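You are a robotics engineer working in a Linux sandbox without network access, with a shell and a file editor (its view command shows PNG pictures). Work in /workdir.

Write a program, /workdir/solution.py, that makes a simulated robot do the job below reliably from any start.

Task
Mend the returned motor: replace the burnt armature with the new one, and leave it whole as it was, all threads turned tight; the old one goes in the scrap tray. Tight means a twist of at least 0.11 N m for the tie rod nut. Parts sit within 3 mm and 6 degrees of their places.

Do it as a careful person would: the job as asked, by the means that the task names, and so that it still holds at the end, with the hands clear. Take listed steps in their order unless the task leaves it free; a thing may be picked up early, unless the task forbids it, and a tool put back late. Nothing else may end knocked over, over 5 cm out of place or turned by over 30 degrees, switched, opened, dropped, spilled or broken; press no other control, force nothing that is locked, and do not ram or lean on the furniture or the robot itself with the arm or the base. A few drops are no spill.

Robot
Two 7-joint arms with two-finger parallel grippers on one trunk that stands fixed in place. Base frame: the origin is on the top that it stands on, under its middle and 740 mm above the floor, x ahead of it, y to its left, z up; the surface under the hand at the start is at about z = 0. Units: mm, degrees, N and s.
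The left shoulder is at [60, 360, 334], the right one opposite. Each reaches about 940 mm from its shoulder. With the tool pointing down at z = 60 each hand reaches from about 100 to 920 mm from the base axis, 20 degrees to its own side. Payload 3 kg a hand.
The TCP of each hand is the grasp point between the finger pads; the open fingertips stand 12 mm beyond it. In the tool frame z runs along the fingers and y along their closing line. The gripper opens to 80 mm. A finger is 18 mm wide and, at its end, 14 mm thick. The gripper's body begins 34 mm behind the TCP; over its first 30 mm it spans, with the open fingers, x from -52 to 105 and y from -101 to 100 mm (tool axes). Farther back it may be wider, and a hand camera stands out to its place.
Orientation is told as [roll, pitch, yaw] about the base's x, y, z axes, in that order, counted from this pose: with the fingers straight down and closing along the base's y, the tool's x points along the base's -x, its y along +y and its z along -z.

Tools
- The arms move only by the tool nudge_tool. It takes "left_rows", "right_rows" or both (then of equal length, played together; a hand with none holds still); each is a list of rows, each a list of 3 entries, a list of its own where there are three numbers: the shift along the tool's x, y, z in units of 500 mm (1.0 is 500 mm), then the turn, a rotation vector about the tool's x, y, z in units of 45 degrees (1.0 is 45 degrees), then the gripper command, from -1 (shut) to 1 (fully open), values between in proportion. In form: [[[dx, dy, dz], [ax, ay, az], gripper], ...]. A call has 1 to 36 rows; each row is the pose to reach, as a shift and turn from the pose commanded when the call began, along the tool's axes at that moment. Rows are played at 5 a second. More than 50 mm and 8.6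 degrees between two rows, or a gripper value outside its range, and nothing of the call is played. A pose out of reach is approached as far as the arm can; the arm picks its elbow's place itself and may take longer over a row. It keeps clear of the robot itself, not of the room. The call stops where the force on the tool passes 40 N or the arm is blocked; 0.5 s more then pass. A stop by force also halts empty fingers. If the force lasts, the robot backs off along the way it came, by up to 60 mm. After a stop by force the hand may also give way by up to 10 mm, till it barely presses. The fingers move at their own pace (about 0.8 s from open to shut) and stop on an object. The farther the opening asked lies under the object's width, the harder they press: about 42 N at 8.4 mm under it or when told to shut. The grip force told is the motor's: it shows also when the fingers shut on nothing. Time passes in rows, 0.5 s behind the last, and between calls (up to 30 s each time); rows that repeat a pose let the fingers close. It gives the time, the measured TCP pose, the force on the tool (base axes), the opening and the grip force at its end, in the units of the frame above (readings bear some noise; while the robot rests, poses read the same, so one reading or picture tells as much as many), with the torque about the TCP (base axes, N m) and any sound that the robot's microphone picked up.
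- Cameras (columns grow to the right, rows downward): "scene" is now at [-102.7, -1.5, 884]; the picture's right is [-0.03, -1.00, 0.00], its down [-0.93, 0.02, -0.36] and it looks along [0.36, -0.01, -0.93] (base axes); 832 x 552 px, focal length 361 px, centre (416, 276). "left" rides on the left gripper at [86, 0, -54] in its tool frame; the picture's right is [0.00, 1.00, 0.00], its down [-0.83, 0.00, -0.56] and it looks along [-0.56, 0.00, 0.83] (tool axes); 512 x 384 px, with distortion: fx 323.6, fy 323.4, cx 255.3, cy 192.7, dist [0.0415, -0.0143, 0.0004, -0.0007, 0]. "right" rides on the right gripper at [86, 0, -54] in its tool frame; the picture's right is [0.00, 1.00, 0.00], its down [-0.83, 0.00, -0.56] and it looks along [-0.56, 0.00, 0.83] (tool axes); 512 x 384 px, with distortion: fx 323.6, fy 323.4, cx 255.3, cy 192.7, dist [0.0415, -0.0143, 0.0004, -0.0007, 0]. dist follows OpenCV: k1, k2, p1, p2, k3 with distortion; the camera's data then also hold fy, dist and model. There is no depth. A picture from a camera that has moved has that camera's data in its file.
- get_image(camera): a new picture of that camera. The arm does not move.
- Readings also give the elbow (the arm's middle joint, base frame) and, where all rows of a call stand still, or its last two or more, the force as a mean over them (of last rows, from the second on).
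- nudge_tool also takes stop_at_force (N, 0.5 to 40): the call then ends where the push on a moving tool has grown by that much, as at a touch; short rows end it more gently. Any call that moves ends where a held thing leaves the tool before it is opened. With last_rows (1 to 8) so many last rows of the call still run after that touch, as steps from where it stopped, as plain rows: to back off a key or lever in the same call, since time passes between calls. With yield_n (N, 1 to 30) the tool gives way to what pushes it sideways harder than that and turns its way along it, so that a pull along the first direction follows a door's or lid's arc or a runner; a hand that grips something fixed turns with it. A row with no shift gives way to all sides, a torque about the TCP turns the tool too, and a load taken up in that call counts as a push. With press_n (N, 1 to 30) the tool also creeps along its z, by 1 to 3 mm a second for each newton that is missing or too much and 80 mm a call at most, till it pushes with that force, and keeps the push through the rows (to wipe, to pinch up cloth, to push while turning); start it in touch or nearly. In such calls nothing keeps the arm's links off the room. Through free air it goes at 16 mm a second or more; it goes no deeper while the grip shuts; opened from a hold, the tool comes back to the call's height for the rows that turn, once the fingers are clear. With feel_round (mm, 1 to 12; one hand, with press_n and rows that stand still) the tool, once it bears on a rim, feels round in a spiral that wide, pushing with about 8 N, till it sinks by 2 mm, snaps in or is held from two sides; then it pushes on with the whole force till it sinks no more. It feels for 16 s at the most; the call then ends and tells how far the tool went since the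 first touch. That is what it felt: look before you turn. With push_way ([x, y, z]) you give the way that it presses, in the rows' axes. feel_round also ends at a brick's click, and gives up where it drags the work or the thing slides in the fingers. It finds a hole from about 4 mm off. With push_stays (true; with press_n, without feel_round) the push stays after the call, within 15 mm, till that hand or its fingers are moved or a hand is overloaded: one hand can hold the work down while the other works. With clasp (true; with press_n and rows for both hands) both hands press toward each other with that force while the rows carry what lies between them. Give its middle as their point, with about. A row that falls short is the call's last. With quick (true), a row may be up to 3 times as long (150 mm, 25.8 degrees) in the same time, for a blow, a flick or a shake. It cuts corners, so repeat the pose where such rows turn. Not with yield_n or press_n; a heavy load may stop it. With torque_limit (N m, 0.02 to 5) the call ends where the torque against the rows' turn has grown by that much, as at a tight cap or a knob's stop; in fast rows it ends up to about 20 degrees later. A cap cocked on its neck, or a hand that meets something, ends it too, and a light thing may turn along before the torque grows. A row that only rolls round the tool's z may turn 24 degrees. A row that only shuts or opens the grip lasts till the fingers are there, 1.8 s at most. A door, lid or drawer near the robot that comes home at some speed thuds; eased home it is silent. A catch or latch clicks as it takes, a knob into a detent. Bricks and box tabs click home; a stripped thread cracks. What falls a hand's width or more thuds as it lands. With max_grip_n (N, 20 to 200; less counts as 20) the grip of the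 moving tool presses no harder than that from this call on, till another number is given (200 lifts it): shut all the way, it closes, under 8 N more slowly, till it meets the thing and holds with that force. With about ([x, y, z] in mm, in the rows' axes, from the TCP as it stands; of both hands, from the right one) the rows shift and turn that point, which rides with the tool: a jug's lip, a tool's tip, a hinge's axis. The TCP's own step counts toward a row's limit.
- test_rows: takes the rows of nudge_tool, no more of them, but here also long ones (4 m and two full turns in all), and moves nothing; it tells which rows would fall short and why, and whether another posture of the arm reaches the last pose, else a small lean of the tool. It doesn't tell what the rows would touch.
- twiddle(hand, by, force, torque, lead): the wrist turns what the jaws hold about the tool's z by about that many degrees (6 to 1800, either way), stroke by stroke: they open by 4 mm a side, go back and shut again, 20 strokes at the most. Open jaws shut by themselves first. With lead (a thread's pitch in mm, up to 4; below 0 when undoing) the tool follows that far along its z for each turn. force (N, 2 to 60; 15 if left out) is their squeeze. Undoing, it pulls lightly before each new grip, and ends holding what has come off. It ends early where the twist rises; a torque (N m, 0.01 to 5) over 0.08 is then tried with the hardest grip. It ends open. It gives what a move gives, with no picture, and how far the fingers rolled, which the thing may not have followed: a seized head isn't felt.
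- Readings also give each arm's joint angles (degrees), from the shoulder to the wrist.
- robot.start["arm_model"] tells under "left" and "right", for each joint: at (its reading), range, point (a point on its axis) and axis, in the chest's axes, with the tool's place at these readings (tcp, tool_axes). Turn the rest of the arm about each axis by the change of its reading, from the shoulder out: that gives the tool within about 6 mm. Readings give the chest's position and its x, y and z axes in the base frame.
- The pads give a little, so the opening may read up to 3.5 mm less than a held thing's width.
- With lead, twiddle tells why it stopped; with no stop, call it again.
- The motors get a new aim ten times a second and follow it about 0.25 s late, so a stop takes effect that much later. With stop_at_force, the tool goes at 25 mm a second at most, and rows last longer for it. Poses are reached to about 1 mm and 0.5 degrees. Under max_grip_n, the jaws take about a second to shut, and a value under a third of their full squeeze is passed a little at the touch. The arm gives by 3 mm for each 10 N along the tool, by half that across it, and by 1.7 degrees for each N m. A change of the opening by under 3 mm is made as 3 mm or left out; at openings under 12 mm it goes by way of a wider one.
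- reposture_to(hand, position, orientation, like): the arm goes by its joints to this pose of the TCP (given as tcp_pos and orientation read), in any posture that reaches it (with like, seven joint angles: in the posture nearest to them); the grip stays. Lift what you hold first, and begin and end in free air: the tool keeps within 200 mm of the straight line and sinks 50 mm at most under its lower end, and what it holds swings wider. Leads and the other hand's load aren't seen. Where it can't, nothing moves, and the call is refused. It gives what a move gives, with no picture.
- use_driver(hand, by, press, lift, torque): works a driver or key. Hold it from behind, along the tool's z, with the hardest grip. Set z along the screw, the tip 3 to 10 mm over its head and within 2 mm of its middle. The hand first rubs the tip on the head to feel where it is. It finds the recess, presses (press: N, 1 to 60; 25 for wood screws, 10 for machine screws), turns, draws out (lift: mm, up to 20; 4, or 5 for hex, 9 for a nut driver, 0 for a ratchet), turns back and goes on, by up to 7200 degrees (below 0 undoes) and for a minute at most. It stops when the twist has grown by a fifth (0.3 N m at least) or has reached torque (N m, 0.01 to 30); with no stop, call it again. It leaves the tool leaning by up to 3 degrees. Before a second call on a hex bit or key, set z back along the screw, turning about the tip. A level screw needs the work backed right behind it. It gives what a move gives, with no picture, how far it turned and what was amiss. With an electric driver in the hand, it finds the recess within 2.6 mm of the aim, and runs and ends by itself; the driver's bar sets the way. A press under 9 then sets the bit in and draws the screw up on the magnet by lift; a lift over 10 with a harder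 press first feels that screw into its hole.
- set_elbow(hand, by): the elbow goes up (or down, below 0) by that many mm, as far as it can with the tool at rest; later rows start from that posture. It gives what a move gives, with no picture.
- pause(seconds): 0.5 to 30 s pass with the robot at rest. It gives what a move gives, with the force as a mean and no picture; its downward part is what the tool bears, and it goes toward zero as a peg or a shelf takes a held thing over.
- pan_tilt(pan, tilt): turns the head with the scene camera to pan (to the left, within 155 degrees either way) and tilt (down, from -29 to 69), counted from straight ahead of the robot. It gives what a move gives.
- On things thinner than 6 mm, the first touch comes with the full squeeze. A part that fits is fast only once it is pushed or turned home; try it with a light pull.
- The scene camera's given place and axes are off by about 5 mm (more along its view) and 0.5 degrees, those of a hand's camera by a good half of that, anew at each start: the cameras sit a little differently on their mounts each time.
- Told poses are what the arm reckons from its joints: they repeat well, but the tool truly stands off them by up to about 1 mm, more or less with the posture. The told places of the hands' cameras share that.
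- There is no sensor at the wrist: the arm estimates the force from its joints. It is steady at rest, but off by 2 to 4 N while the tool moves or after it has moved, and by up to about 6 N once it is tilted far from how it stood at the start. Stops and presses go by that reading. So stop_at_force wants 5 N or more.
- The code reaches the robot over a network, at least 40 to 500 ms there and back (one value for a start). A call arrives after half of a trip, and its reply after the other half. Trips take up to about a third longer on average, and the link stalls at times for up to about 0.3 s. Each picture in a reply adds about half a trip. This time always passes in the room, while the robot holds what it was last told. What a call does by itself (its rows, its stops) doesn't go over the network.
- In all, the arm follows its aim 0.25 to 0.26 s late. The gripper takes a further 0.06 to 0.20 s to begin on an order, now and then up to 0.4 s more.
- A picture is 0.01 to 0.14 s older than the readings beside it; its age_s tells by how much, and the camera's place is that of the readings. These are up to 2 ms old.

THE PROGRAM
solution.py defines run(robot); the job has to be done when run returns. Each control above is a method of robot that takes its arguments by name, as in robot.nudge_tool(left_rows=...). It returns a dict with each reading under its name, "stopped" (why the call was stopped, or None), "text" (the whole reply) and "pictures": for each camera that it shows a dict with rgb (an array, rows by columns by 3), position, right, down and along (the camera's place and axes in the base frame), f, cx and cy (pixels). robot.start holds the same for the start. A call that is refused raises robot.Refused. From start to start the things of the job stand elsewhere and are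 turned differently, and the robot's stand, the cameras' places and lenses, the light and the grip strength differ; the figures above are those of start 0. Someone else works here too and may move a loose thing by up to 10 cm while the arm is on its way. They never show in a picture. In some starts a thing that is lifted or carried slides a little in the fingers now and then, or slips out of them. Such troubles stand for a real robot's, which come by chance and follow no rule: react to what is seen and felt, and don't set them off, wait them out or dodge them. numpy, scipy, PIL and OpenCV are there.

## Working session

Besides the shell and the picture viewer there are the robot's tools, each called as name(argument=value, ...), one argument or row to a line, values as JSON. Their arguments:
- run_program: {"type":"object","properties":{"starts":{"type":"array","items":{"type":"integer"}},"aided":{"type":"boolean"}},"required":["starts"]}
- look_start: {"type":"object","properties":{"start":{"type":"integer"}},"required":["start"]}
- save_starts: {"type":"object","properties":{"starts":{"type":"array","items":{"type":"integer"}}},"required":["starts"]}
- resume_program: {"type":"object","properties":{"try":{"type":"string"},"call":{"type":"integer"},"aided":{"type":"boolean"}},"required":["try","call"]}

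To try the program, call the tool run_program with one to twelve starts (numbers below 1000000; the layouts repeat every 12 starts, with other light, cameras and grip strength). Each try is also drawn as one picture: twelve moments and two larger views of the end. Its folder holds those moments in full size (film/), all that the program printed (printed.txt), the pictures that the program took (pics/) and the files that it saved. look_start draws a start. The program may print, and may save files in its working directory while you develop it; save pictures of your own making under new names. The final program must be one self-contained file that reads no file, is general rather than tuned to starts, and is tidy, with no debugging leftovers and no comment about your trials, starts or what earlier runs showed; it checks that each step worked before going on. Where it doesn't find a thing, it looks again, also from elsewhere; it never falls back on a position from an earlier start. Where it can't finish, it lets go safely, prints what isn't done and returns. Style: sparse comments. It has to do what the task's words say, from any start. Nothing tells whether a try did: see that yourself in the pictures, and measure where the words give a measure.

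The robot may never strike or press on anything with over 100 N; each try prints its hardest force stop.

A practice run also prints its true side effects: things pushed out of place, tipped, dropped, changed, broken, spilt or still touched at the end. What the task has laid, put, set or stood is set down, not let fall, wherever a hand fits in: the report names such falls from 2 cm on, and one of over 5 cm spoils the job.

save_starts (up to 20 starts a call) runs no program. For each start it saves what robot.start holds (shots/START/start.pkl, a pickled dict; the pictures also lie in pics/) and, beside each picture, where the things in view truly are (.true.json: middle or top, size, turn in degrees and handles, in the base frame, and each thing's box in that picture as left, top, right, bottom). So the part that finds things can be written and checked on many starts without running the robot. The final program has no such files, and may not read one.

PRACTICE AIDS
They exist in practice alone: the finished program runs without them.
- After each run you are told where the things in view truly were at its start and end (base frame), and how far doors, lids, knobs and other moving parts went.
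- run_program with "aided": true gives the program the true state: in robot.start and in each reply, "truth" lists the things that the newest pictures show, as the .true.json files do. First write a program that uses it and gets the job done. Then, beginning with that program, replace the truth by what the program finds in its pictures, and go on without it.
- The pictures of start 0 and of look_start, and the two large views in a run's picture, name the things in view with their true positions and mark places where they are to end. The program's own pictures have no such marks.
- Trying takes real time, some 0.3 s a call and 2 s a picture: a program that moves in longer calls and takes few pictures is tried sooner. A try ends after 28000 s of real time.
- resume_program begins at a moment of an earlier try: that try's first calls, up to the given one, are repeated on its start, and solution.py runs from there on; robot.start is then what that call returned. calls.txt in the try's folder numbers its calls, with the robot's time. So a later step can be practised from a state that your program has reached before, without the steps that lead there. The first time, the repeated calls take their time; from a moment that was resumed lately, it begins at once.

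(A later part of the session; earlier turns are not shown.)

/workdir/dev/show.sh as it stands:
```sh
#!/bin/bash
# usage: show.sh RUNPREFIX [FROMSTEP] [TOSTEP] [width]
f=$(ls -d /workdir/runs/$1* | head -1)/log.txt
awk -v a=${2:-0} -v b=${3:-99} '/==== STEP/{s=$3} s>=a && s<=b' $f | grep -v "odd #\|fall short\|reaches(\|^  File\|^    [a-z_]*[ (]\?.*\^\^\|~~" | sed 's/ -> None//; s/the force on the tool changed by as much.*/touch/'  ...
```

```bash
cd /workdir && sed -n 330,640p src/4_job.py; cat dev/tail.py; cat dev/b.sh; cat dev/build.py
```

```text
    def site(self, name):
        motor = self.things['motor']
        return motor.place + NUTS.get(name, 0) * along(motor.yaw)

    def measure_site(self, name):
        """The housing sits loose in its nest, so it is measured anew by its tie rods."""
        motor = self.things['motor']
        if name in NUTS:
            tip = self.measure(self.engage(self.left), ROD_TIP, Fit(0, self.site(name), 0))
            fit = tip and motor._replace(place=motor.place + tip.place - self.site(name))
        else:
            fit = self.measure(self.engage(self.left), RODS, motor)
        if not fit:
            raise Mishap('the tie rods are not in sight')
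        self.things['motor'] = fit

    def probe(self, name, force=7.0):
        """Presses the fingertips on a part in the motor and tells the height of its foot."""
        arm, part, site = self.engage(self.left), PARTS[name], self.site(name)
        over = 175 if name == 'shield' else 160
        self.bench.travel(arm, level(site, over), frame(self.things['motor'].yaw))
        arm.jaws(part.feeler)
        arm.feel(level(site, part.seat + part.height + FINGERTIP - 3 - 0.4 * force), force, 1.5)
        foot = arm.place[2] - FINGERTIP - part.height
        arm.rise(max(over, arm.aim[2] + 10), 10)
        if foot < part.seat - 3:
            self.rig.missing.setdefault(name, site)
            raise Mishap(f'the {name} is not on the motor')
        return foot

    def grip_at(self, place, yaw, width, margin=14):
        arm = self.left
        arm.jaws(width + margin)
        self.bench.travel(arm, place + 35 * UP, frame(yaw))
        if arm.feel(place):
            raise Mishap('the fingers met something on their way down')
        arm.close_on(width)

    def reach_nut(self, name, foot, twist):
        arm, site = self.left, self.site(name)
        arm.jaws(24)
        self.bench.travel(arm, level(site, 160), frame(twist - arm.twist(site, 0)))
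        if arm.feel(level(site, foot + PARTS[name].hang)):
            raise Mishap(f'the fingers did not pass the {name}')

    def turn_nut(self, name, foot, goal):
        """Runs a nut along its thread from one height to another, stroke by stroke."""
        arm, angle = self.left, (foot - goal) / PITCH * 360
        count = int(abs(angle) / STROKE) + 1
        self.reach_nut(name, foot, angle / count / 2)
        for _ in range(count):
            arm.close_on(PARTS[name].width)
            met = arm.roll(angle / count, PITCH, **({'torque_limit': 0.2} if angle > 0 else {}))
            arm.jaws(24)
            if met:
                break
            arm.roll(-angle / count)

    def unscrew(self, name, foot):
        arm = self.left
        self.turn_nut(name, foot, max(self.seats.setdefault(name, foot) + THREAD, foot + 0.1))
        if not any('come off' in arm.twiddle(by=-720, lead=-PITCH, force=40, torque=0.4)[0] for _ in range(4)):
            raise Mishap(f'the {name} does not come off')

    def take_off(self, name):
        """Takes a part off the motor and sets it down on the bench."""
        arm, part = self.left, PARTS[name]
        if name in self.loose:
            return
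        foot, yaw = self.probe(name), self.things['motor'].yaw
        if name in NUTS:
            self.unscrew(name, foot)
            foot = arm.place[2] - part.hang
        else:
            self.grip_at(level(self.site(name), foot + part.hang), yaw, part.width)
        arm.hold(name, Fit(1, level(arm.place, foot), yaw), usual_grasp(name))
        arm.rise(134 + part.hang, 4)
        self.park(arm)

    def hand_over_old(self):
        """The bearing sits tight on the shaft, so armature, spacer and ring come out with it."""
        left, right, part, motor = self.left, self.right, PARTS['bearing'], self.things['motor']
        if not left.load:
            foot = self.probe('bearing')
            self.grip_at(level(motor.place, foot + part.hang), motor.yaw, part.width)
            left.hold('stack', motor._replace(place=level(motor.place, foot - part.seat + TIP)))
        if not self.is_at_handover(left):
            left.rise(175, 4)
            left.rise(245, 10)
            self.bench.travel(left, at_handover(part.seat + part.hang), frame(-90))
        right.jaws(52)
        self.present()
        right.close_on(30)
        right.hold('old armature', Fit(1, at_handover(TIP), 0), SIDE)
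        left.hold('bearing', Fit(1, at_handover(part.seat), -90), usual_grasp('bearing'))

    def strip(self, name, foot):
        """Draws a part off the old armature, which the right hand holds."""
        arm, part = self.left, PARTS[name]
        if name in self.loose:
            return
        if self.right.load != 'old armature':
            raise Mishap('the right hand has lost the old armature')
        if not arm.load:
            self.present()
            self.grip_at(at_handover(foot + part.hang), -90, part.width, 0.8 * part.width + 4)
            arm.hold(name, Fit(1, at_handover(foot), -90), usual_grasp(name))
        if name == 'bearing':
            arm.move(arm.aim + 22 * UP, step=1, free=False)
        elif arm.feel(at_handover(SHAFT_TOP + part.hang + 8)):
            arm.release(1.8 * part.width + 4)
            raise Mishap(f'the {name} sticks on the shaft')
        self.park(arm)

    def in_tray(self, name):
        tray = self.things['tray']
        return (abs((self.things[name].place - tray.place) @ turn(tray.yaw))[:2] < [60, 40]).all()

    def scrap_old(self):
        name = 'old armature'
        if name in self.loose:
            arm = self.find(name)
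            if self.in_tray(name):
                return
            self.take(arm, name, self.bench.best_grasp(arm, armature_grasps(), name))
        arm = next((arm for arm in (self.left, self.right) if arm.load == name), None)
        if not arm:
            raise Mishap('the old armature is lost')
        tray = next(self.sightings(arm, 'tray', self.things['tray'].place), None)
        if not tray:
            raise Unseen('the tray is not in sight')
        self.things['tray'], arm.hang = tray, 40
        held = SIDE._replace(site=19 * UP, pitch=14) if arm.grasp is SIDE else arm.grasp
        lay = [held._replace(site=held.site + 4 * UP, yaw=yaw + skew, cost=abs(skew) / 10)
               for yaw in (0, 180) for skew in range(-40, 41, 20)]
        grasp = self.bench.best_grasp(arm, lay, 'tray')
        place, axes = grasp.pose(tray.place, tray.yaw)
        self.bench.travel(arm, place + 130 * UP, axes)
        self.confirm(arm, 'tray')
        self.set_down(arm, tray, grasp)

    def hand_over_new(self):
        """The left hand takes the shaft crosswise to the right one's jaws, which leaves it straight both ways."""
        left, right, part = self.left, self.right, PARTS['armature']
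        self.ready_spare()
        self.take(self.engage(right), 'armature', SIDE)
        self.present()
        self.grip_at(at_handover(TIP + part.hang), 180, part.width, 24)
        left.hold('armature', Fit(1, level(left.place, at_handover(TIP)[2]), 0))
        right.release(52)

    def lower_onto(self, name):
        """Lowers the held part onto its guide; where it lands on an edge, it tries again close by."""
        arm, part, site = self.engage(self.left), PARTS[name], self.site(name)
        axes = frame(self.things['motor'].yaw + (wrap(arm.skew, 180) if part.shape.period == 180 else 0))
        self.bench.travel(arm, level(site, 140 + arm.hang), axes)
        if name == 'bearing':
            # It sinks by only 2 mm before it binds, so its face is first felt against the shaft's end.
            arm.move(level(site, SHAFT_TOP + 6 + arm.hang) + 6 * axes[:, 1], step=8)
            if arm.feel(arm.aim - 12 * UP, 6, 1):
                arm.hang = arm.foot[2] = arm.place[2] - SHAFT_TOP
            arm.move(arm.aim + 8 * UP, step=4, free=False)
        for hop in HOPS[:None if name == 'armature' else 9]:
            arm.settle(level(site, part.entry + 2) + axes @ hop, axes, arm.foot)
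            arm.feel(level(arm.aim, part.seat + arm.hang - 4), 6, 1.5)
            if arm.place[2] - arm.hang < part.on:
                return
            arm.move(level(arm.aim, part.entry + 4 + arm.hang), step=4, free=False)
        self.fallen.add(name)
        raise Mishap(f'the {name} does not go on')

    def fit(self, name):
        arm, part = self.left, PARTS[name]
        if name in self.loose:
            self.measure_site(name)
            if name == 'armature':
                self.hand_over_new()
            else:
                self.fetch(name)
        if arm.load:
            self.lower_onto(name)
            if name == 'bearing':
                arm.feel(level(arm.aim, part.seat + arm.hang - 2), 20, 1)
            arm.release(part.width + 14)
            arm.rise(160, 10)
        foot = self.probe(name, 30 if name == 'bearing' else 7)
        if name in NUTS:
            foot = self.run_down(name, foot)
        if foot > self.seats.get(name, part.seat) + 1.8:
            if name not in ('armature', 'bearing'):
                self.take_off(name)
                self.fallen.add(name)
            raise Mishap(f'the {name} does not go home')

    def run_down(self, name, foot):
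        """Stops just short of the end shield, which one tight nut alone would tilt."""
        for _ in range(4):
            if foot < self.seats[name] + 0.65 or foot > PARTS[name].on:
                break
            self.turn_nut(name, foot, self.seats[name] + 0.4)
            self.left.rise(160, 10)
            foot = self.probe(name)
        return foot

    def tighten(self):
        """Tightens the nuts in turn, a little at a time, until neither gives any more."""
        arm, firm = self.engage(self.left), 0
        for count, name in enumerate(list(NUTS) * 8):
            self.reach_nut(name, self.seats[name], 100)
            stopped, rolled = arm.twiddle(by=130, lead=PITCH, force=40, torque=TIGHT if count < 10 else 0.8 * TIGHT)
            arm.rise(160, 10)
            if 'twist' in stopped or 'too hard' in stopped:
                firm = firm + 1 if rolled < 40 else 1
            else:
                firm = 0
            if firm == 2:
                return
        raise Mishap('the nuts do not get tight')

    def finish(self):
        fit = self.measure(self.engage(self.left), MOTOR, self.things['motor'])
        self.bench.retire(self.left)
        if not fit:
            raise Mishap('the motor does not look whole')

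    # Troubles

    def free_hands(self):
        """Lifts the hands out of whatever they were at, and sets down what they can."""
        for arm in (self.left, self.right):
            if not arm.load and not (arm is self.right and self.is_sideways()):
                opening, height = (58, at_handover(180)[2]) if self.is_at_handover(arm) else (20, 170)
                arm.jaws(max(arm.gap + 6, opening))
                arm.rise(height, 8)
        for arm in (self.left, self.right):
            if arm.load in PARTS and arm.grasp:
                arm.rise(134 + arm.hang, 5)
                self.park(arm)

    def recover(self):
        self.free_hands()
        for name, last in list(self.rig.missing.items()):
            if name in SHAPES and name not in self.loose:
                first = name not in self.looked_for
                self.looked_for.add(name)
                self.fallen.add(name)
                self.things.pop(name, None)
                try:
                    self.find(name, self.sightings(self.left, name, last, not first))
                except Unseen:
                    continue
                self.loose.add(name)
            self.looked_for.discard(name)
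            del self.rig.missing[name]

    def attempt(self, what, step):
        self.rig.missing, self.looked_for = {}, set()
        for count in range(7):
            try:
                if count:
                    self.recover()
                step()
                return True
            except Mishap as mishap:
                print(f'Trouble in "{what}": {mishap}')
        return False

    def let_go(self, arm):
        if self.engage(arm).load:
            grasp = arm.grasp or Grasp(arm.hang * UP, 30, 46)
            self.set_down(arm, self.spot_for('old armature', [(arm, grasp)]), grasp)
        self.bench.retire(arm)

    def give_up(self):
        for step in [self.free_hands, partial(self.let_go, self.left), partial(self.let_go, self.right)] * 2:
            try:
                step()
            except Mishap as mishap:
                print(f'Trouble in letting go: {mishap}')

    def steps(self):
        return [('find the things', self.survey), ('lay the new armature ready', self.plan_bench),
                *[(f'take off the {name}', partial(self.take_off, name)) for name in (*NUTS, 'shield')],
                ('take out the old armature', self.hand_over_old),
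                *[(f'take off the {name}', partial(self.strip, name, foot))
                  for name, foot in (('bearing', 102), ('spacer', 94), ('ring', 73.5))],
                ('scrap the old armature', self.scrap_old),
                *[(f'fit the {name}', partial(self.fit, name)) for name in PARTS],
                ('tighten the nuts', self.tighten), ('check the motor', self.finish)]


def run(robot):
    job = Job(robot)
    steps = job.steps()
    for count, (what, step) in enumerate(steps):
        if not job.attempt(what, step):
            job.give_up()
            print('Not done:', ', '.join(what for what, _ in steps[count:]))
            return
    print('The motor is mended and the burnt armature is in the scrap tray.')


# ---- dev tail ----
import pickle, base64, functools, traceback, time as _time
np.set_printoptions(suppress=True, precision=2, linewidth=250)
LOG = open('log.txt', 'w')
DEPTH = [0]


def log(*a):
    print(' ' * DEPTH[0], *a, file=LOG, flush=True)


def short(v):
    if isinstance(v, Fit):
        return 'Fit(%.2f %s %.1f)' % (v.score, v.place, v.yaw)
    if isinstance(v, Shape):
        return next((k for k, s in globals().items() if s is v), 'shape')
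    if isinstance(v, Arm):
        return v.name[0].upper()
    if isinstance(v, Grasp):
        return 'Grasp(%s %s)' % (v.site, np.array(v[1:]))
    if isinstance(v, np.ndarray) and v.shape == (3, 3):
        return 'ypr%s' % Rotation.from_matrix(v @ DOWN_AXES).as_euler('ZXY', degrees=True)[[0, 2, 1]].round(1)
    if isinstance(v, (list, tuple)) and len(v) > 4:
        return '[%d]' % len(v)
    if isinstance(v, (list, tuple)):
        return '(' + ' '.join(map(short, v)) + ')'
    if isinstance(v, (float, np.floating)):
        return '%.2f' % v
    if isinstance(v, (View, Job, Bench)):
        return ''
    return str(v)


def state(a):
    return '| #%d t%.0f p%s %s e%s F%s T%.2f gap %.1f/%.0f j%s' % (CALLS[0], a.rig.readings['time_s'], a.place, short(a.axes), a.place - a.aim, a.reading('wrist_force'), a.reading('torque')[2], a.gap, a.reading('finger_force'), a.reading('joint angles')[[0, 2, 4, 6]].astype(int))


def spy(cls, names, before=False):
    for n in names.split():
        if not hasattr(cls, n):
            continue
        def make(f, n=n):
            @functools.wraps(f)
            def g(self, *a, **k):
                head = '%s%s(%s)' % (short(self) + '.' if cls is Arm else '', n, ' '.join([short(x) for x in a] + ['%s=%s' % (x, short(y)) for x, y in k.items()]))
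                if before:
                    log('>', head)
                    DEPTH[0] += 1
                try:
                    r = f(self, *a, **k)
                except Mishap as m:
                    log('!!', head, m, state(self) if cls is Arm else '')
                    raise
                finally:
                    if before:
                        DEPTH[0] -= 1
                if not before or r is not None:
                    log(head if not before else '< ' + n, '->', short(r), state(self) if cls is Arm else '')
                if n in TRUTH_AFTER:
                    truth()
                return r
            return g
        setattr(cls, n, make(getattr(cls, n)))


CALLS = [0]
LAST = {}
SHOWN = {}
TRUTH_AFTER = {'look'}


def truth():
    for t in LAST.get('truth', []):
        if any(n in t['name'] for n in ('leaflet', 'bin')):
            continue
        c = t.get('centre') or t.get('top')
        line = '%s %s yaw %s tilt %s' % (t['name'], c, t.get('yaw'), t.get('tilt'))
        if line not in SHOWN:
            SHOWN[line] = 1
            log('      truth', line)


_call = Rig.call


def call(self, control, **arguments):
    CALLS[0] += 1
    r = _call(self, control, **arguments)
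    LAST.update(r)
    if control == 'twiddle':
        log('   TWIDDLE', ' / '.join(l for l in r['text'].split('\n') if not l.startswith(('left_', 'right_', 'chest', 'head', 'time', 'truth')))[:500])
    if r.get('stopped'):
        log('   STOP #%d' % CALLS[0], control, r['stopped'][:150])
    odd = {k: v for k, v in r.items() if not k.startswith(('left_', 'right_', 'left j', 'right j', 'chest', 'head', 'time', 'text', 'truth', 'pict', 'stop', 'taken', 'every row'))}
    if odd:
        log('   odd #%d' % CALLS[0], str(odd)[:260])
    return r


Rig.call = call
spy(Arm, 'feel settle close_on release twiddle look reposture hold roll')
spy(View, 'locate search')
spy(Bench, 'best_grasp reaches')
spy(Job, ' '.join(n for n in vars(Job) if not n.startswith('_') and n not in ('steps', 'site', 'views', 'attempt', 'sightings', 'spare_is_ready', 'overview', 'is_sideways', 'is_at_handover', 'engage', 'hand_for', 'swing_right', 'withdraw') and callable(getattr(Job, n))), True)

_steps, _init, _run = Job.steps, Job.__init__, run
ARM_KEYS = 'aim aim_axes doubt grip load foot skew hang camera_shift held_gap grasp'.split()


def dump(job):
    plain = lambda v: ('Fit', tuple(v)) if isinstance(v, Fit) else v
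    return dict(calls=CALLS[0], things={k: tuple(v) for k, v in job.things.items()},
                arms=[{k: (tuple(a.grasp) if k == 'grasp' and a.grasp else getattr(a, k)) for k in ARM_KEYS if hasattr(a, k)} for a in (job.left, job.right)],
                rest={k: plain(v) for k, v in vars(job).items() if k not in ('rig', 'bench', 'left', 'right', 'things')})


def steps(self):
    out, states = [], {}
    for i, (what, step) in enumerate(_steps(self)):
        def go(i=i, what=what, step=step):
            log('==== STEP', i, what, 'after call', CALLS[0], 't', self.rig.readings['time_s'])
            if i not in states:
                states[i] = pickle.dumps(dump(self))
                pickle.dump(states, open('states.pkl', 'wb'))
            return step()
        if FIRST <= i <= FINAL:
            out.append((what, go))
    return out


def init(self, robot):
    _init(self, robot)
    JOB.append(self)
    if STATE:
        s = pickle.loads(base64.b64decode(STATE))
        CALLS[0] = s['calls']
        self.things.update({k: Fit(*v) for k, v in s['things'].items()})
        for a, d in zip((self.left, self.right), s['arms']):
            vars(a).update(d)
            a.grasp = a.grasp and (SIDE if a.grasp[1:5] == SIDE[1:5] else Grasp(*a.grasp))
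        vars(self).update({k: Fit(*v[1]) if isinstance(v, tuple) and v[:1] == ('Fit',) else v for k, v in s['rest'].items()})


JOB = []
Job.steps, Job.__init__ = steps, init


def run(robot):
    try:
        _run(robot)
        log('==== END calls', CALLS[0], 't', LAST.get('time_s'))
    except Exception:
        log('==== CRASH', traceback.format_exc())
        print('CRASH', traceback.format_exc()[-300:])
        for cam in ('left', 'right', 'scene'):
            JOB[0].rig.call('get_image', camera=cam)
            truth()
#!/bin/bash
# usage: b.sh RUN FROM TO [grep -v extra] [width]
/workdir/dev/show.sh $1 ${2:-0} ${3:-99} 900 | grep -v "reposture(\[\|\.look()\|truth scrap\|> measure\|> confirm\|\.hold(\|STOP.*touch\|> spot_for\|> present\|free_hands\|> recover\|${4:-XXXX}" | sed 's/ypr\[[^]]*\] e\[[^]]*\]//; s/ j\[.*//; s/<function[^>]*>[^>]*>[^>]*>//; s/<generator[^>]*>//; s/  */ /g; s/\[ /[/g' | cut -c1-${5:-150}
# usage: build.py [final] | [first=N] [last=N] [from=RUN] [extra=FILE]
import sys, glob, pickle, base64
opt = dict(a.split('=') if '=' in a else (a, 1) for a in sys.argv[1:])
s = ''.join(open(f).read() for f in sorted(glob.glob('/workdir/src/*.py')))
if 'final' not in opt:
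    first, state = int(opt.get('first', 0)), ''
    if 'from' in opt:
        run = glob.glob('/workdir/runs/%s*' % opt['from'])[0]
        raw = pickle.load(open(run + '/states.pkl', 'rb'))[first]
        state = base64.b64encode(raw).decode()
        print('resume', run.split('/')[-1], 'call', pickle.loads(raw)['calls'])
    s += '\n\nFIRST, FINAL, STATE = %d, %d, %r\n' % (first, int(opt.get('last', 99)), state)
    if 'extra' in opt:
        s += open(opt['extra']).read()
    s += open('/workdir/dev/tail.py').read()
compile(s, 'solution.py', 'exec')
open('/workdir/solution.py', 'w').write(s)
print(len(s.split('\n')), 'lines')
```

```bash
cd /workdir && ls runs | tail -14; cat dev/show.sh; dev/b.sh 035_start98 9 9 XXXX 220 | head -60
```

```text
033_start7
034_start7
035_start100
035_start101
035_start102
035_start103
035_start104
035_start105
035_start106
035_start107
035_start96
035_start97
035_start98
035_start99
#!/bin/bash
# usage: show.sh RUNPREFIX [FROMSTEP] [TOSTEP] [width]
f=$(ls -d /workdir/runs/$1* | head -1)/log.txt
awk -v a=${2:-0} -v b=${3:-99} '/==== STEP/{s=$3} s>=a && s<=b' $f | grep -v "odd #\|fall short\|reaches(\|^  File\|^    [a-z_]*[ (]\?.*\^\^\|~~" | sed 's/ -> None//; s/the force on the tool changed by as much.*/touch/' | cut -c1-${4:-190}
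 ==== STEP 9 scrap the old armature after call 276 t 597.2
 > scrap_old()
 truth motor housing [210.0, -150.0, 76.0] yaw -89.0 tilt 0
 truth brush ring [380.0, 270.0, 6.0] yaw -2.0 tilt 0
 truth end shield [208.0, 30.0, 14.0] yaw -149.0 tilt 0
 truth tie rod nut [353.0, 114.0, 7.0] yaw -69.0 tilt 0
 truth tie rod nut [328.0, 162.0, 7.0] yaw -112.0 tilt 0
 truth burnt armature [214.0, 195.0, 250.0] yaw -45.0 tilt 106
 search(TRAY [203.8 204.86 0. ] 160 ) -> Fit(0.84 [207.08 199.82 0. ] 56.4) 
 !! best_grasp(R [10] tray) the hand has no room to take the tray 
 !! scrap_old() the hand has no room to take the tray 
 ==== STEP 9 scrap the old armature after call 295 t 623.2
 > scrap_old()
 truth burnt armature [219.0, 190.0, 249.0] yaw -45.0 tilt 106
 search(TRAY [207.08 199.82 0. ] 160 ) -> Fit(0.82 [206.86 199.53 0. ] 56.4) 
 !! best_grasp(R [10] tray) the hand has no room to take the tray 
 !! scrap_old() the hand has no room to take the tray 
 ==== STEP 9 scrap the old armature after call 309 t 626.9
 > scrap_old()
 search(TRAY [206.86 199.53 0. ] 160 ) -> Fit(0.82 [206.89 199.55 0. ] 56.3) 
 !! best_grasp(R [10] tray) the hand has no room to take the tray 
 !! scrap_old() the hand has no room to take the tray 
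 ==== STEP 9 scrap the old armature after call 323 t 630.7
 > scrap_old()
 search(TRAY [206.89 199.55 0. ] 160 ) -> Fit(0.82 [206.79 199.54 0. ] 56.4) 
 !! best_grasp(R [10] tray) the hand has no room to take the tray 
 !! scrap_old() the hand has no room to take the tray 
 ==== STEP 9 scrap the old armature after call 337 t 634.2
 > scrap_old()
 truth burnt armature [218.0, 190.0, 249.0] yaw -45.0 tilt 106
 search(TRAY [206.79 199.54 0. ] 160 ) -> Fit(0.82 [206.64 199.85 0. ] 56.4) 
 !! best_grasp(R [10] tray) the hand has no room to take the tray 
 !! scrap_old() the hand has no room to take the tray 
 ==== STEP 9 scrap the old armature after call 351 t 637.8
 > scrap_old()
 search(TRAY [206.64 199.85 0. ] 160 ) -> Fit(0.82 [206.72 199.85 0. ] 56.4) 
 !! best_grasp(R [10] tray) the hand has no room to take the tray 
 !! scrap_old() the hand has no room to take the tray 
 ==== STEP 9 scrap the old armature after call 365 t 641.3
 > scrap_old()
 search(TRAY [206.72 199.85 0. ] 160 ) -> Fit(0.82 [206.7 199.82 0. ] 56.4) 
 !! best_grasp(R [10] tray) the hand has no room to take the tray 
 !! scrap_old() the hand has no room to take the tray 
 > give_up()
 > let_go(L)
 > let_go(R)
 < spot_for -> Fit(13.27 [364. 366. 0.] 0.0) 
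 > set_down(R Fit(13.27 [364. 366. 0.] 0.0) Grasp([-0.85 0. 16.81] [30. 46. 180. 25. 0. 0.]))
 !! set_down(R Fit(13.27 [364. 366. 0.] 0.0) Grasp([-0.85 0. 16.81] [30. 46. 180. 25. 0. 0.])) the right hand fell short of its aim 
 !! let_go(R) the right hand fell short of its aim 
 > let_go(L)
 > let_go(R)
 < spot_for -> Fit(13.27 [364. 366. 0.] 0.0) 
 > set_down(R Fit(13.27 [364. 366. 0.] 0.0) Grasp([-0.85 0. 16.81] [30. 46. 180. 25. 0. 0.]))
 !! set_down(R Fit(13.27 [364. 366. 0.] 0.0) Grasp([-0.85 0. 16.81] [30. 46. 180. 25. 0. 0.])) the right hand fell short of its aim 
 !! let_go(R) the right hand fell short of its aim 
 ==== END calls 435 t 709.4
```

```bash
cd /workdir && cat runs/035_start99/printed.txt | head -30; dev/b.sh 035_start99 0 1 XXXX 220 | head -70
```

```text
Trouble in "lay the new armature ready": the armature has moved
Trouble in "lay the new armature ready": the right hand fell short of its aim
Trouble in "lay the new armature ready": the right hand fell short of its aim
Trouble in "lay the new armature ready": the right hand fell short of its aim
Trouble in "lay the new armature ready": the right hand fell short of its aim
Trouble in "lay the new armature ready": the armature has moved
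Trouble in "lay the new armature ready": the right hand fell short of its aim
Not done: lay the new armature ready, take off the first nut, take off the second nut, take off the shield, take out the old armature, take off the bearing, take off the spacer, take off the ring, scrap the old armature, fit the armature, fit the ring, fit the spacer, fit the bearing, fit the shield, fit the first nut, fit the second nut, tighten the nuts, check the motor
 ==== STEP 0 find the things after call 0 t 0.0
 > survey()
 search(MOTOR [250. 0. 0.] 300) -> Fit(0.74 [214.78 -153.94 0. ] 90.5) 
 search(TRAY [250. 0. 0.] 420) -> Fit(0.92 [220.98 115.61 0. ] 100.6) 
 search(ARMATURE [250. 0. 0.] 420) -> Fit(0.75 [326.2 -353.04 0. ] 69.9) 
 truth motor housing [210.0, -150.0, 76.0] yaw -90.0 tilt 0
 truth new armature [324.0, -341.0, 15.0] yaw -110.0 tilt 90
 truth brush ring [210.0, -150.0, 82.0] yaw -90.0 tilt 0
 truth end shield [210.0, -150.0, 101.0] yaw -90.0 tilt 0
 truth tie rod nut [210.0, -119.0, 122.0] yaw -90.0 tilt 0
 truth tie rod nut [210.0, -181.0, 122.0] yaw -90.0 tilt 0
 truth burnt armature [210.0, -150.0, 64.0] yaw -90.0 tilt 0
 search(STAND [214.78 -153.94 0. ] 300) -> Fit(0.91 [268.85 -358.32 0. ] 90.0) 
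 search(MOTOR [214.78 -153.94 0. ] 40) -> Fit(0.72 [208.69 -151.02 0. ] 90.1) 
 > calibrate(Fit(0.72 [208.69 -151.02 0. ] 90.1))
 locate(MOTOR Fit(0.72 [208.69 -151.02 0. ] 90.1) 14) -> Fit(0.71 [210.12 -151.48 0. ] 90.3) 
 locate(MOTOR Fit(0.72 [208.69 -151.02 0. ] 90.1) 14) -> Fit(0.72 [210.56 -148.66 0. ] 90.3) 
 locate(MOTOR Fit(0.71 [210.34 -150.07 0. ] 90.3) 14) -> Fit(0.71 [210.34 -150.07 0. ] 90.3) 
 locate(MOTOR Fit(0.71 [210.34 -150.07 0. ] 90.3) 14) -> Fit(0.72 [210.33 -150.07 0. ] 90.3) 
 < calibrate -> Fit(0.71 [210.33 -150.07 0. ] 90.3) 
 ==== STEP 1 lay the new armature ready after call 22 t 40.0
 > plan_bench()
 > ready_spare()
 > find(armature)
 locate(ARMATURE Fit(0.75 [321.76 -349.16 0. ] 69.9) 14) -> Fit(0.73 [324.01 -347.07 0. ] 69.3) 
 < measure -> Fit(0.73 [324.01 -347.07 0. ] 69.3) 
 < find -> R 
 best_grasp(R [240] armature) -> Grasp([0. 0. 19.] [30. 56. -20. 15. 0. 5.]) 
 > take(R armature Grasp([0. 0. 19.] [30. 56. -20. 15. 0. 5.]))
 !! confirm(R armature) the armature has moved 
 !! take(R armature Grasp([0. 0. 19.] [30. 56. -20. 15. 0. 5.])) the armature has moved 
 !! ready_spare() the armature has moved 
 !! plan_bench() the armature has moved 
 ==== STEP 1 lay the new armature ready after call 84 t 77.0
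 > plan_bench()
 > ready_spare()
 > find(armature)
 !! measure(R ARMATURE Fit(0.73 [324.01 -347.07 0. ] 69.3) 14 False) the right hand fell short of its aim 
 !! find(armature) the right hand fell short of its aim 
 !! ready_spare() the right hand fell short of its aim 
 !! plan_bench() the right hand fell short of its aim 
 ==== STEP 1 lay the new armature ready after call 116 t 96.0
 > plan_bench()
 > ready_spare()
 > find(armature)
 !! measure(R ARMATURE Fit(0.73 [324.01 -347.07 0. ] 69.3) 14 False) the right hand fell short of its aim 
 !! find(armature) the right hand fell short of its aim 
 !! ready_spare() the right hand fell short of its aim 
 !! plan_bench() the right hand fell short of its aim 
 ==== STEP 1 lay the new armature ready after call 138 t 116.1
 > plan_bench()
 > ready_spare()
 > find(armature)
 !! measure(R ARMATURE Fit(0.73 [324.01 -347.07 0. ] 69.3) 14 False) the right hand fell short of its aim 
 !! find(armature) the right hand fell short of its aim 
 !! ready_spare() the right hand fell short of its aim 
 !! plan_bench() the right hand fell short of its aim 
 ==== STEP 1 lay the new armature ready after call 160 t 136.4
 > plan_bench()
 > ready_spare()
 > find(armature)
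 !! measure(R ARMATURE Fit(0.73 [324.01 -347.07 0. ] 69.3) 14 False) the right hand fell short of its aim 
 !! find(armature) the right hand fell short of its aim 
 !! ready_spare() the right hand fell short of its aim 
 !! plan_bench() the right hand fell short of its aim 
 ==== STEP 1 lay the new armature ready after call 182 t 156.5
 > plan_bench()
 > ready_spare()
 > find(armature)
 locate(ARMATURE Fit(0.73 [324.01 -347.07 0. ] 69.3) 14) -> Fit(0.75 [323.9 -347.26 0. ] 69.4) 
```

```bash
cd /workdir && sed -n 84,118p runs/035_start99/calls.txt | cut -c1-200; dev/show.sh 035_start99 1 1 330 | sed -n 1,24p
```

```text
84 77.0 s nudge_tool
85 77.2 s test_rows
86 77.3 s test_rows
87 77.5 s test_rows
88 77.6 s test_rows
89 77.7 s test_rows
90 77.8 s test_rows
91 77.9 s test_rows
92 78.0 s test_rows
93 78.1 s test_rows
94 78.2 s test_rows
95 78.4 s test_rows
96 80.7 s nudge_tool
97 81.5 s reposture_to
98 81.7 s test_rows
99 81.8 s test_rows
100 81.9 s test_rows
101 82.0 s test_rows
102 82.1 s test_rows
103 82.2 s test_rows
104 82.3 s test_rows
105 82.5 s test_rows
106 82.6 s test_rows
107 82.7 s test_rows
108 82.9 s test_rows
109 83.0 s test_rows
110 83.1 s test_rows
111 83.3 s test_rows
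112 91.1 s nudge_tool
113 93.3 s nudge_tool
114 94.2 s nudge_tool
115 95.2 s nudge_tool
116 96.0 s nudge_tool
117 96.1 s test_rows
118 96.2 s test_rows
 ==== STEP 1 lay the new armature ready after call 22 t 40.0
 > plan_bench()
  > ready_spare()
   > find(armature)
    L.reposture([ 10. 920. 400.]) | #25 t52 p[  9.7 920.5 399.3] ypr[50.4 -0.  -0.2] e[0. 0. 0.] F[ 0.1  2.  -1. ] T0.09 gap 80.0/0 j[-85  -9   0 -44]
    > measure(R ARMATURE Fit(0.75 [ 321.76 -349.16    0.  ] 69.9) 14 False)
     R.reposture([ 400. -460.  380.]) | #26 t55 p[ 399.7 -459.2  379.9] ypr[28.4  0.1  0. ] e[0. 0. 0.] F[ 0.4 -1.7  1.3] T0.03 gap 80.0/0 j[-17   0   0 -45]
     R.reposture([ 400. -460.  380.]) | #39 t58 p[ 399.6 -459.8  380. ] ypr[28.9  0.   0.1] e[0. 0. 0.] F[ 0.3 -0.2 -0.5] T0.02 gap 80.0/0 j[-17   0   0 -45]
     R.reposture([ 400. -460.  380.]) | #62 t62 p[ 399.7 -460.   379.8] ypr[28.4  0.   0.1] e[0. 0. 0.] F[-1.1 -0.4  0.3] T0.01 gap 80.0/0 j[-17   0   0 -45]
     R.look() ->  | #75 t67 p[ 377.6 -349.1  114.9] ypr[ 0.  24.9 -0.1] e[-0.02  0.08 -0.11] F[1.6 0.4 0.4] T0.13 gap 80.0/0 j[-16  18   0   1]
     locate(ARMATURE Fit(0.75 [ 321.76 -349.16    0.  ] 69.9) 14) -> Fit(0.73 [ 324.01 -347.07    0.  ] 69.3) 
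    < measure -> Fit(0.73 [ 324.01 -347.07    0.  ] 69.3) 
   < find -> R 
   best_grasp(R [240] armature) -> Grasp([ 0.  0. 19.] [ 30.  56. -20.  15.   0.   5.]) 
   > take(R armature Grasp([ 0.  0. 19.] [ 30.  56. -20.  15.   0.   5.]))
    > confirm(R armature)
     R.look() ->  | #81 t72 p[ 323.7 -348.1   63.9] ypr[49.4 15.2  0.1] e[-0.1  -0.51 -0.03] F[-0.4  1.6  0.5] T0.12 gap 56.0/0 j[-17  20 -29 -18]
     !! confirm(R armature) the armature has moved 
    !! take(R armature Grasp([ 0.  0. 19.] [ 30.  56. -20.  15.   0.   5.])) the armature has moved 
   !! ready_spare() the armature has moved 
  !! plan_bench() the armature has moved 
 > recover()
  > free_hands()
 ==== STEP 1 lay the new armature ready after call 84 t 77.0
```

```bash
cd /workdir && cat dev/off.py; cat dev/kin.py; cat dev/vis.py; cat dev/crop.py
```

```text
import json, glob, numpy as np
exec(''.join(open(f).read() for f in sorted(glob.glob('/workdir/src/*.py'))))
np.set_printoptions(suppress=True, precision=1, linewidth=200)
T = json.load(open('/workdir/dev/things.json'))
class FakeArm(Arm):
    def __init__(self, name, side):
        self.name, self.side = name, side
        self.base = np.array([60.0, 360.0 * side, 0.0])
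L, R = FakeArm('left', 1), FakeArm('right', -1)
def layout(k):
    b = Bench()
    b.things.update({n: Fit(1, np.array(p, float), y) for n, (p, y) in T[str(k)].items()})
    b.things['left bin'] = Fit(1, np.array([545., 520, 0]), 0); b.things['right bin'] = Fit(1, np.array([545., -520, 0]), 0)
    return b
import numpy as np, pickle
from scipy.spatial.transform import Rotation as Rot
class Kin:
    def __init__(s, start, side):
        m = start['arm_model'][side]; c = np.array(start['chest position'])
        s.at = np.radians(m['at']); s.lim = np.radians(m['range'])
        s.pt = np.array(m['point']) + c; s.ax = np.array(m['axis']); s.ax /= np.linalg.norm(s.ax, axis=1)[:, None]
        s.tcp = np.array(m['tcp']) + c; s.R = np.array(m['tool_axes']).T
    def fk(s, q):
        R, t = np.eye(3), np.zeros(3); P, A = [], []
        for i in range(7):
            P.append(R @ s.pt[i] + t); A.append(R @ s.ax[i])
            x, y, z = s.ax[i]; K = np.array([[0, -z, y], [z, 0, -x], [-y, x, 0]]); d = q[i] - s.at[i]
            Q = np.eye(3) + np.sin(d) * K + (1 - np.cos(d)) * K @ K
            t = t + R @ (s.pt[i] - Q @ s.pt[i]); R = R @ Q
        return R @ s.tcp + t, R @ s.R, np.array(P), np.array(A)
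    def ik(s, p, R, q, it=60):
        q = np.array(q, float); mid = s.lim.mean(1); half = (s.lim[:, 1] - s.lim[:, 0]) / 2
        for k in range(it):
            x, S, P, A = s.fk(q)
            e = np.r_[(p - x) / 300, Rot.from_matrix(R @ S.T).as_rotvec()]
            J = np.vstack([np.cross(A, x - P).T / 300, A.T])
            Ji = J.T @ np.linalg.inv(J @ J.T + 1e-3 * np.eye(6))
            u = (q - mid) / half
            d = Ji @ e + (np.eye(7) - Ji @ J) @ (-0.15 * u ** 5 - 0.02 * u) * (k < it - 10)
            d *= min(1, 0.3 / (np.abs(d).max() + 1e-9))
            q = np.clip(q + d, s.lim[:, 0], s.lim[:, 1])
        return q, np.linalg.norm(e) * 300
    def margin(s, q): return np.degrees(np.minimum(q - s.lim[:, 0], s.lim[:, 1] - q))
import numpy as np, cv2, json
def load(path):
    d = json.load(open(path.replace('.png', '.json')))
    d['rgb'] = cv2.imread(path)[:, :, ::-1].copy()
    return d
def project(pic, P):
    A = np.array([pic['right'], pic['down'], pic['along']], float)
    c = (np.asarray(P, float) - pic['position']) @ A.T
    x, y = c[..., 0] / c[..., 2], c[..., 1] / c[..., 2]
    k1, k2, p1, p2, k3 = pic.get('dist', [0] * 5)
    r2 = x * x + y * y; s = 1 + k1 * r2 + k2 * r2 * r2
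    xd = x * s + 2 * p1 * x * y + p2 * (r2 + 2 * x * x); yd = y * s + p1 * (r2 + 2 * y * y) + 2 * p2 * x * y
    return np.stack([pic['f'] * xd + pic['cx'], pic.get('fy', pic['f']) * yd + pic['cy']], -1)
def ortho(pic, o, u, v, ru, rv, res, grid=5):
    U, V = np.meshgrid(np.arange(-ru, ru, res), np.arange(-rv, rv, res))
    P = np.array(o, float) + U[..., None] * np.array(u, float) + V[..., None] * np.array(v, float)
    m = project(pic, P).astype(np.float32)
    im = cv2.remap(pic['rgb'], m[..., 0], m[..., 1], cv2.INTER_CUBIC)
    im = (255 * (im / 255.) ** 0.7).astype(np.uint8)
    if grid:
        for a in np.arange(-(ru // grid) * grid, ru, grid):
            for b in np.arange(-(rv // grid) * grid, rv, grid):
                cv2.circle(im, (int((a + ru) / res), int((b + rv) / res)), 2 if (a == 0 or b == 0) else 1, (255, 255, 0) if a % 10 == 0 and b % 10 == 0 else (0, 200, 255), -1)
    return im
# usage: crop.py out cols r  file:x,y,z ...   (crops round a 3d point, rotated upright)
import sys; sys.path.insert(0,'/workdir/dev')
from vis import *
out,cols,r=sys.argv[1],int(sys.argv[2]),int(sys.argv[3]); ims=[]
for a in sys.argv[4:]:
    f,P=a.split(':'); p=load(f); u,v=project(p,np.array(P.split(','),float))
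    im=cv2.copyMakeBorder(p['rgb'],r,r,r,r,0)[int(v):int(v)+2*r,int(u):int(u)+2*r]
    im=cv2.resize((255*(im/255.)**0.65).astype(np.uint8),(320,320),interpolation=cv2.INTER_CUBIC)[::-1,::-1,::-1].copy()
    cv2.putText(im,f.split('/')[-3][-7:]+' '+f.split('/')[-1][:5],(2,12),0,0.45,(0,255,255)); ims.append(im)
while len(ims)%cols: ims.append(0*ims[0])
cv2.imwrite(out,np.vstack([np.hstack(ims[i:i+cols]) for i in range(0,len(ims),cols)]))
```

```bash
cd /workdir && cat runs/035_start105/printed.txt | cut -c1-200 | head -30; dev/show.sh 035_start105 5 7 260 | grep -v "truth scrap\|reposture" | head -90
```

```text
Trouble in "take off the bearing": the bearing slipped out of the left hand
Trouble in "take off the bearing": the bearing slipped out of the left hand
Trouble in "take off the spacer": the left hand closed to 18 mm on a thing of 12 mm
Trouble in "take off the spacer": the left hand closed to 18 mm on a thing of 12 mm
Trouble in "take off the spacer": the left hand closed to 18 mm on a thing of 12 mm
Trouble in "take off the spacer": the left hand closed to 18 mm on a thing of 12 mm
Trouble in "take off the spacer": the left hand closed to 18 mm on a thing of 12 mm
Trouble in "take off the spacer": the left hand closed to 18 mm on a thing of 12 mm
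Trouble in "take off the spacer": the left hand closed to 18 mm on a thing of 12 mm
Not done: take off the spacer, take off the ring, scrap the old armature, fit the armature, fit the ring, fit the spacer, fit the bearing, fit the shield, fit the first nut, fit the second nut, tighte
 ==== STEP 5 take out the old armature after call 188 t 435.7
 > hand_over_old()
  > probe(bearing)
      STOP #195 nudge_tool stopped in row 30 (left hand): touch
   L.feel([ 209.85 -149.91  115.3 ] 7.00 1.50) -> True | #195 t455 p[ 210.2 -150.5  121.1] ypr[-90.6   0.1   0. ] e[0. 0. 0.] F[-1.3 -0.9  2. ] T-0.15 gap 7.3/0 j[ 65   8  -4 -13]
  < probe -> 102.00 
  > grip_at([ 209.85 -149.91  115.5 ] -90.29 19)
   L.feel([ 209.85 -149.91  115.5 ]) -> False | #200 t465 p[ 209.5 -149.7  115.2] ypr[-90.1  -0.1   0.1] e[-0.35  0.21 -0.3 ] F[-1.6 -1.5  1.6] T-0.12 gap 33.2/0 j[ 64   8  -5 -12]
   L.close_on(19) | #201 t467 p[ 209.5 -149.7  115.4] ypr[-90.1  -0.1   0.1] e[-0.35  0.21 -0.1 ] F[-1.6 -1.4  1.8] T-0.12 gap 17.4/26 j[ 64   8  -5 -12]
  L.hold(stack Fit(0.72 [ 209.85 -149.91   14.  ] -90.3)) | #201 t467 p[ 209.5 -149.7  115.4] ypr[-90.1  -0.1   0.1] e[-0.35  0.21 -0.1 ] F[-1.6 -1.4  1.8] T-0.12 gap 17.4/26 j[ 64   8  -5 -12]
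  > present()
   R.feel([320.    98.19 349.15]) -> False | #212 t501 p[319.5  98.3 348.7] ypr[-89.9 115.1  -0.3] e[-0.5   0.11 -0.45] F[ -0.6 -10.   -1. ] T0.23 gap 51.9/0 j[ 32  12 140  17]
  R.close_on(30) | #213 t503 p[319.9  98.1 349.3] ypr[-89.9 115.1   0.1] e[-0.1  -0.09  0.15] F[-0.2 -8.1 -0.1] T0.11 gap 29.5/26 j[ 32  12 139  17]
  R.hold(old armature Fit(1.00 [320. 100. 305.] 0.0) Grasp([-0.85  0.   16.81] [ 30.  46. 180.  25.   0.   0.])) | #213 t503 p[319.9  98.1 349.3] ypr[-89.9 115.1   0.1] e[-0.1  -0.09  0.15] F[-0.2 -8.1 -0.1] T0.11 gap 29.5/26 j[ 32  12 139  17]
  L.hold(bearing Fit(1.00 [320. 100. 393.] -90.0) Grasp([ 0.   0.  13.5] [19. 35.  0.  0.  0.  0.])) | #213 t503 p[319.8 100.  407.1] ypr[-90.1   0.    0.2] e[ 0.26 -0.17  0.34] F[-1.8 -1.3  1.6] T-0.19 gap 17.4/26 j[ 51  -5  -3 -41]
 ==== STEP 6 take off the bearing after call 213 t 503.4
 > strip(bearing 102)
  !! strip(bearing 102) the bearing slipped out of the left hand 
 > recover()
  > free_hands()
  > find(bearing <generator object Job.sightings at 0x7fd06b2be260>)
   L.look() ->  | #225 t534 p[309.9  43.  245. ] ypr[-100.1   24.9    0. ] e[-0.13 -0.35 -0.39] F[-1.5 -1.2  1.5] T-0.38 gap 58.3/0 j[ 52   6 -16 -32]
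         truth motor housing [210.0, -150.0, 76.0] yaw -89.0 tilt 0
         truth brush ring [83.0, -713.0, 402.0] yaw -160.0 tilt 2
         truth end shield [330.0, -235.0, 14.0] yaw 1.0 tilt 0
         truth tie rod nut [196.0, -31.0, 7.0] yaw -158.0 tilt 0
         truth tie rod nut [280.0, 102.0, 7.0] yaw -49.0 tilt 0
   search(BEARING [320.   99.3   0. ] 160 <function Job.sightings.<locals>.<lambda> at 0x7fd06b023100>) -> Fit(0.17 [202.99  44.55   0.  ] 0.0) 
   L.look() ->  | #228 t538 p[373.4  80.4 245.6] ypr[-20.  25.   0.] e[0.25 0.26 0.1 ] F[-1.9  0.6  1.4] T-0.16 gap 58.3/0 j[40 -1  7 14]
   search(BEARING [320.   99.3   0. ] 160 <function Job.sightings.<locals>.<lambda> at 0x7fd06b023100>) -> Fit(0.15 [178.56  48.62   0.  ] 0.0) 
   !! find(bearing <generator object Job.sightings at 0x7fd06b2be260>) the bearing is not in sight 
 ==== STEP 6 take off the bearing after call 228 t 538.5
 > strip(bearing 102)
  > present()
   R.feel([320.    98.19 349.15]) -> False | #235 t564 p[319.4  98.6 349.5] ypr[-90.1 114.9   0.1] e[-0.6   0.41  0.35] F[  0.2 -10.5  -3.1] T0.22 gap 29.3/26 j[ 29  15 140  17]
  > grip_at([320.  100.  406.5] -90 19 19.20)
   L.feel([320.  100.  406.5]) -> False | #239 t571 p[320.1  99.9 406.5] ypr[-90.    0.1   0.1] e[ 0.1 -0.1  0. ] F[-1.8 -0.7  1.5] T-0.27 gap 38.3/0 j[ 54  -7  -4 -40]
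   L.close_on(19) | #240 t573 p[320.1  99.9 406.6] ypr[-90.    0.1   0.1] e[ 0.1 -0.1  0.1] F[-1.4 -0.8  1.7] T-0.25 gap 17.6/26 j[ 54  -7  -4 -40]
  L.hold(bearing Fit(1.00 [320. 100. 393.] -90.0) Grasp([ 0.   0.  13.5] [19. 35.  0.  0.  0.  0.])) | #240 t573 p[320.1  99.9 406.6] ypr[-90.    0.1   0.1] e[ 0.1 -0.1  0.1] F[-1.4 -0.8  1.7] T-0.25 gap 17.6/26 j[ 54  -7  -4 -40]
  !! strip(bearing 102) the bearing slipped out of the left hand 
 > recover()
  > free_hands()
  > find(bearing <generator object Job.sightings at 0x7fd06b2be260>)
   L.look() ->  | #252 t604 p[310.3  43.8 245.1] ypr[-100.2   25.    -0.1] e[ 0.08 -0.29 -0.29] F[-0.2 -1.5  1.7] T-0.23 gap 58.1/0 j[ 54   3 -17 -32]
         truth brush ring [84.0, -713.0, 400.0] yaw -160.0 tilt 2
   search(BEARING [320.   99.9   0. ] 160 <function Job.sightings.<locals>.<lambda> at 0x7fd07f703c40>) -> Fit(0.17 [202.86  44.35   0.  ] 0.0) 
   L.look() ->  | #255 t608 p[373.2  80.1 245.1] ypr[-19.8  24.8   0. ] e[ 0.1  -0.33 -0.3 ] F[-1.9  0.2  0.3] T-0.15 gap 58.1/0 j[42 -4  7 14]
   search(BEARING [320.   99.9   0. ] 160 <function Job.sightings.<locals>.<lambda> at 0x7fd07f703c40>) -> Fit(0.32 [192.6  -31.86   0.  ] 0.0) 
   > measure(L BEARING Fit(0.32 [192.6  -31.86   0.  ] 0.0) 14 True)
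    L.look() ->  | #258 t612 p[192.6 -31.2 122.9] ypr[-26.3   0.1   0.1] e[0.01 0.32 0.02] F[-0.1 -0.2  1.7] T-0.21 gap 58.1/0 j[55 15 -1 45]
    locate(BEARING Fit(0.32 [192.6  -31.86   0.  ] 0.0) 14) -> Fit(0.41 [199.34 -32.     0.  ] 0.0) 
    L.look() ->  | #261 t619 p[192.2 -31.8 122.9] ypr[153.7  -0.1  -0.2] e[-0.27 -0.01 -0.09] F[-1.7 -0.5  1.4] T-0.05 gap 58.1/0 j[  58   12   -1 -134]
    locate(BEARING Fit(0.41 [199.34 -32.     0.  ] 0.0) 30) -> Fit(0.39 [192.39 -29.11   0.  ] 0.0) 
   < measure -> Fit(0.39 [195.73 -30.59   7.17] 0.0) 
  < find -> L 
 ==== STEP 6 take off the bearing after call 261 t 619.4
 > strip(bearing 102)
 ==== STEP 7 take off the spacer after call 261 t 619.4
 > strip(spacer 94)
  > present()
   R.feel([320.    98.19 349.15]) -> False | #268 t646 p[319.9  98.4 348.9] ypr[-89.8 115.    0.1] e[-0.1   0.21 -0.25] F[  0.6 -11.   -1.8] T0.33 gap 29.3/26 j[ 26  18 139  17]
  > grip_at([320.  100.  399.5] -90 12 13.60)
   L.feel([320.  100.  399.5]) -> False | #272 t654 p[319.9  99.9 398.8] ypr[-89.8   0.   -0.1] e[-0.1 -0.1 -0.7] F[-0.6 -0.7  2.1] T-0.15 gap 26.2/0 j[ 31  11   7 -51]
   !! L.close_on(12) the left hand closed to 18 mm on a thing of 12 mm | #273 t655 p[320.2  99.9 399. ] ypr[-89.8   0.    0. ] e[ 0.2 -0.1 -0.5] F[ 0.6 -0.8  1.8] T-0.17 gap 17.6/26 j[ 31  11   7 -51]
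   !! grip_at([320.  100.  399.5] -90 12 13.60) the left hand closed to 18 mm on a thing of 12 mm 
  !! strip(spacer 94) the left hand closed to 18 mm on a thing of 12 mm 
 > recover()
  > free_hands()
 ==== STEP 7 take off the spacer after call 275 t 659.4
 > strip(spacer 94)
  > present()
  > grip_at([320.  100.  399.5] -90 12 13.60)
   L.feel([320.  100.  399.5]) -> False | #279 t667 p[320.2 100.  399.4] ypr[-89.8   0.    0. ] e[ 0.2  0.  -0.1] F[-1.1 -0.5  1.4] T-0.25 gap 25.5/0 j[ 31  11   6 -51]
   !! L.close_on(12) the left hand closed to 18 mm on a thing of 12 mm | #280 t669 p[320.4 100.  399.5] ypr[-89.8   0.    0. ] e[0.4 0.  0. ] F[ 0.1 -0.5  1.7] T-0.25 gap 17.6/26 j[ 31  11   6 -51]
   !! grip_at([320.  100.  399.5] -90 12 13.60) the left hand closed to 18 mm on a thing of 12 mm 
  !! strip(spacer 94) the left hand closed to 18 mm on a thing of 12 mm 
 > recover()
  > free_hands()
 ==== STEP 7 take off the spacer after call 282 t 673.0
 > strip(spacer 94)
  > present()
  > grip_at([320.  100.  399.5] -90 12 13.60)
   L.feel([320.  100.  399.5]) -> False | #286 t681 p[320.4  99.7 399.1] ypr[-89.8   0.    0. ] e[ 0.4 -0.3 -0.4] F[-1.4 -0.5  1.2] T-0.01 gap 25.7/0 j[ 31  11   6 -51]
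   !! L.close_on(12) the left hand closed to 18 mm on a thing of 12 mm | #287 t682 p[320.6  99.7 399.3] ypr[-89.8   0.    0. ] e[ 0.6 -0.3 -0.2] F[-0.9 -0.5  1.5] T0.00 gap 17.6/26 j[ 31  11   6 -51]
   !! grip_at([320.  100.  399.5] -90 12 13.60) the left hand closed to 18 mm on a thing of 12 mm 
  !! strip(spacer 94) the left hand closed to 18 mm on a thing of 12 mm 
 > recover()
  > free_hands()
 ==== STEP 7 take off the spacer after call 289 t 686.6
 > strip(spacer 94)
```

```bash
cd /workdir && ls runs/035_start105/pics | head -80 | tr '\n' ' '; ls runs/011_start1/pics | tail -40 | tr '\n' ' '; ls dev; ls runs/035_start105/film
```

```text
000_left.json 000_left.png 000_right.json 000_right.png 000_scene.json 000_scene.png 013_scene.json 013_scene.png 019_left.json 019_left.png 023_left.json 023_left.png 027_left.json 027_left.png 031_left.json 031_left.png 047_left.json 047_left.png 066_left.json 066_left.png 070_left.json 070_left.png 267_left.json 267_left.png 270_left.json 270_left.png 297_left.json 297_left.png 300_left.json 300_left.png 303_left.json 303_left.png 306_left.json 306_left.png 125_left.json 125_left.png 129_left.json 129_left.png 133_right.json 133_right.png 135_right.json 135_right.png 137_right.json 137_right.png 138_left.json 138_left.png 140_right.json 140_right.png 150_right.json 150_right.png 151_left.json 151_left.png 152_scene.json 152_scene.png b.sh
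base.py
brief.sh
build.py
crop.py
kin.py
layouts.json
off.py
sheet.py
show.sh
src_v1
tail.py
things.json
vis.py
x_nut.py
00_0s.png
01_33s.png
02_64s.png
03_107s.png
04_156s.png
05_195s.png
06_281s.png
07_352s.png
08_486s.png
09_673s.png
10_748s.png
11_845s.png
```

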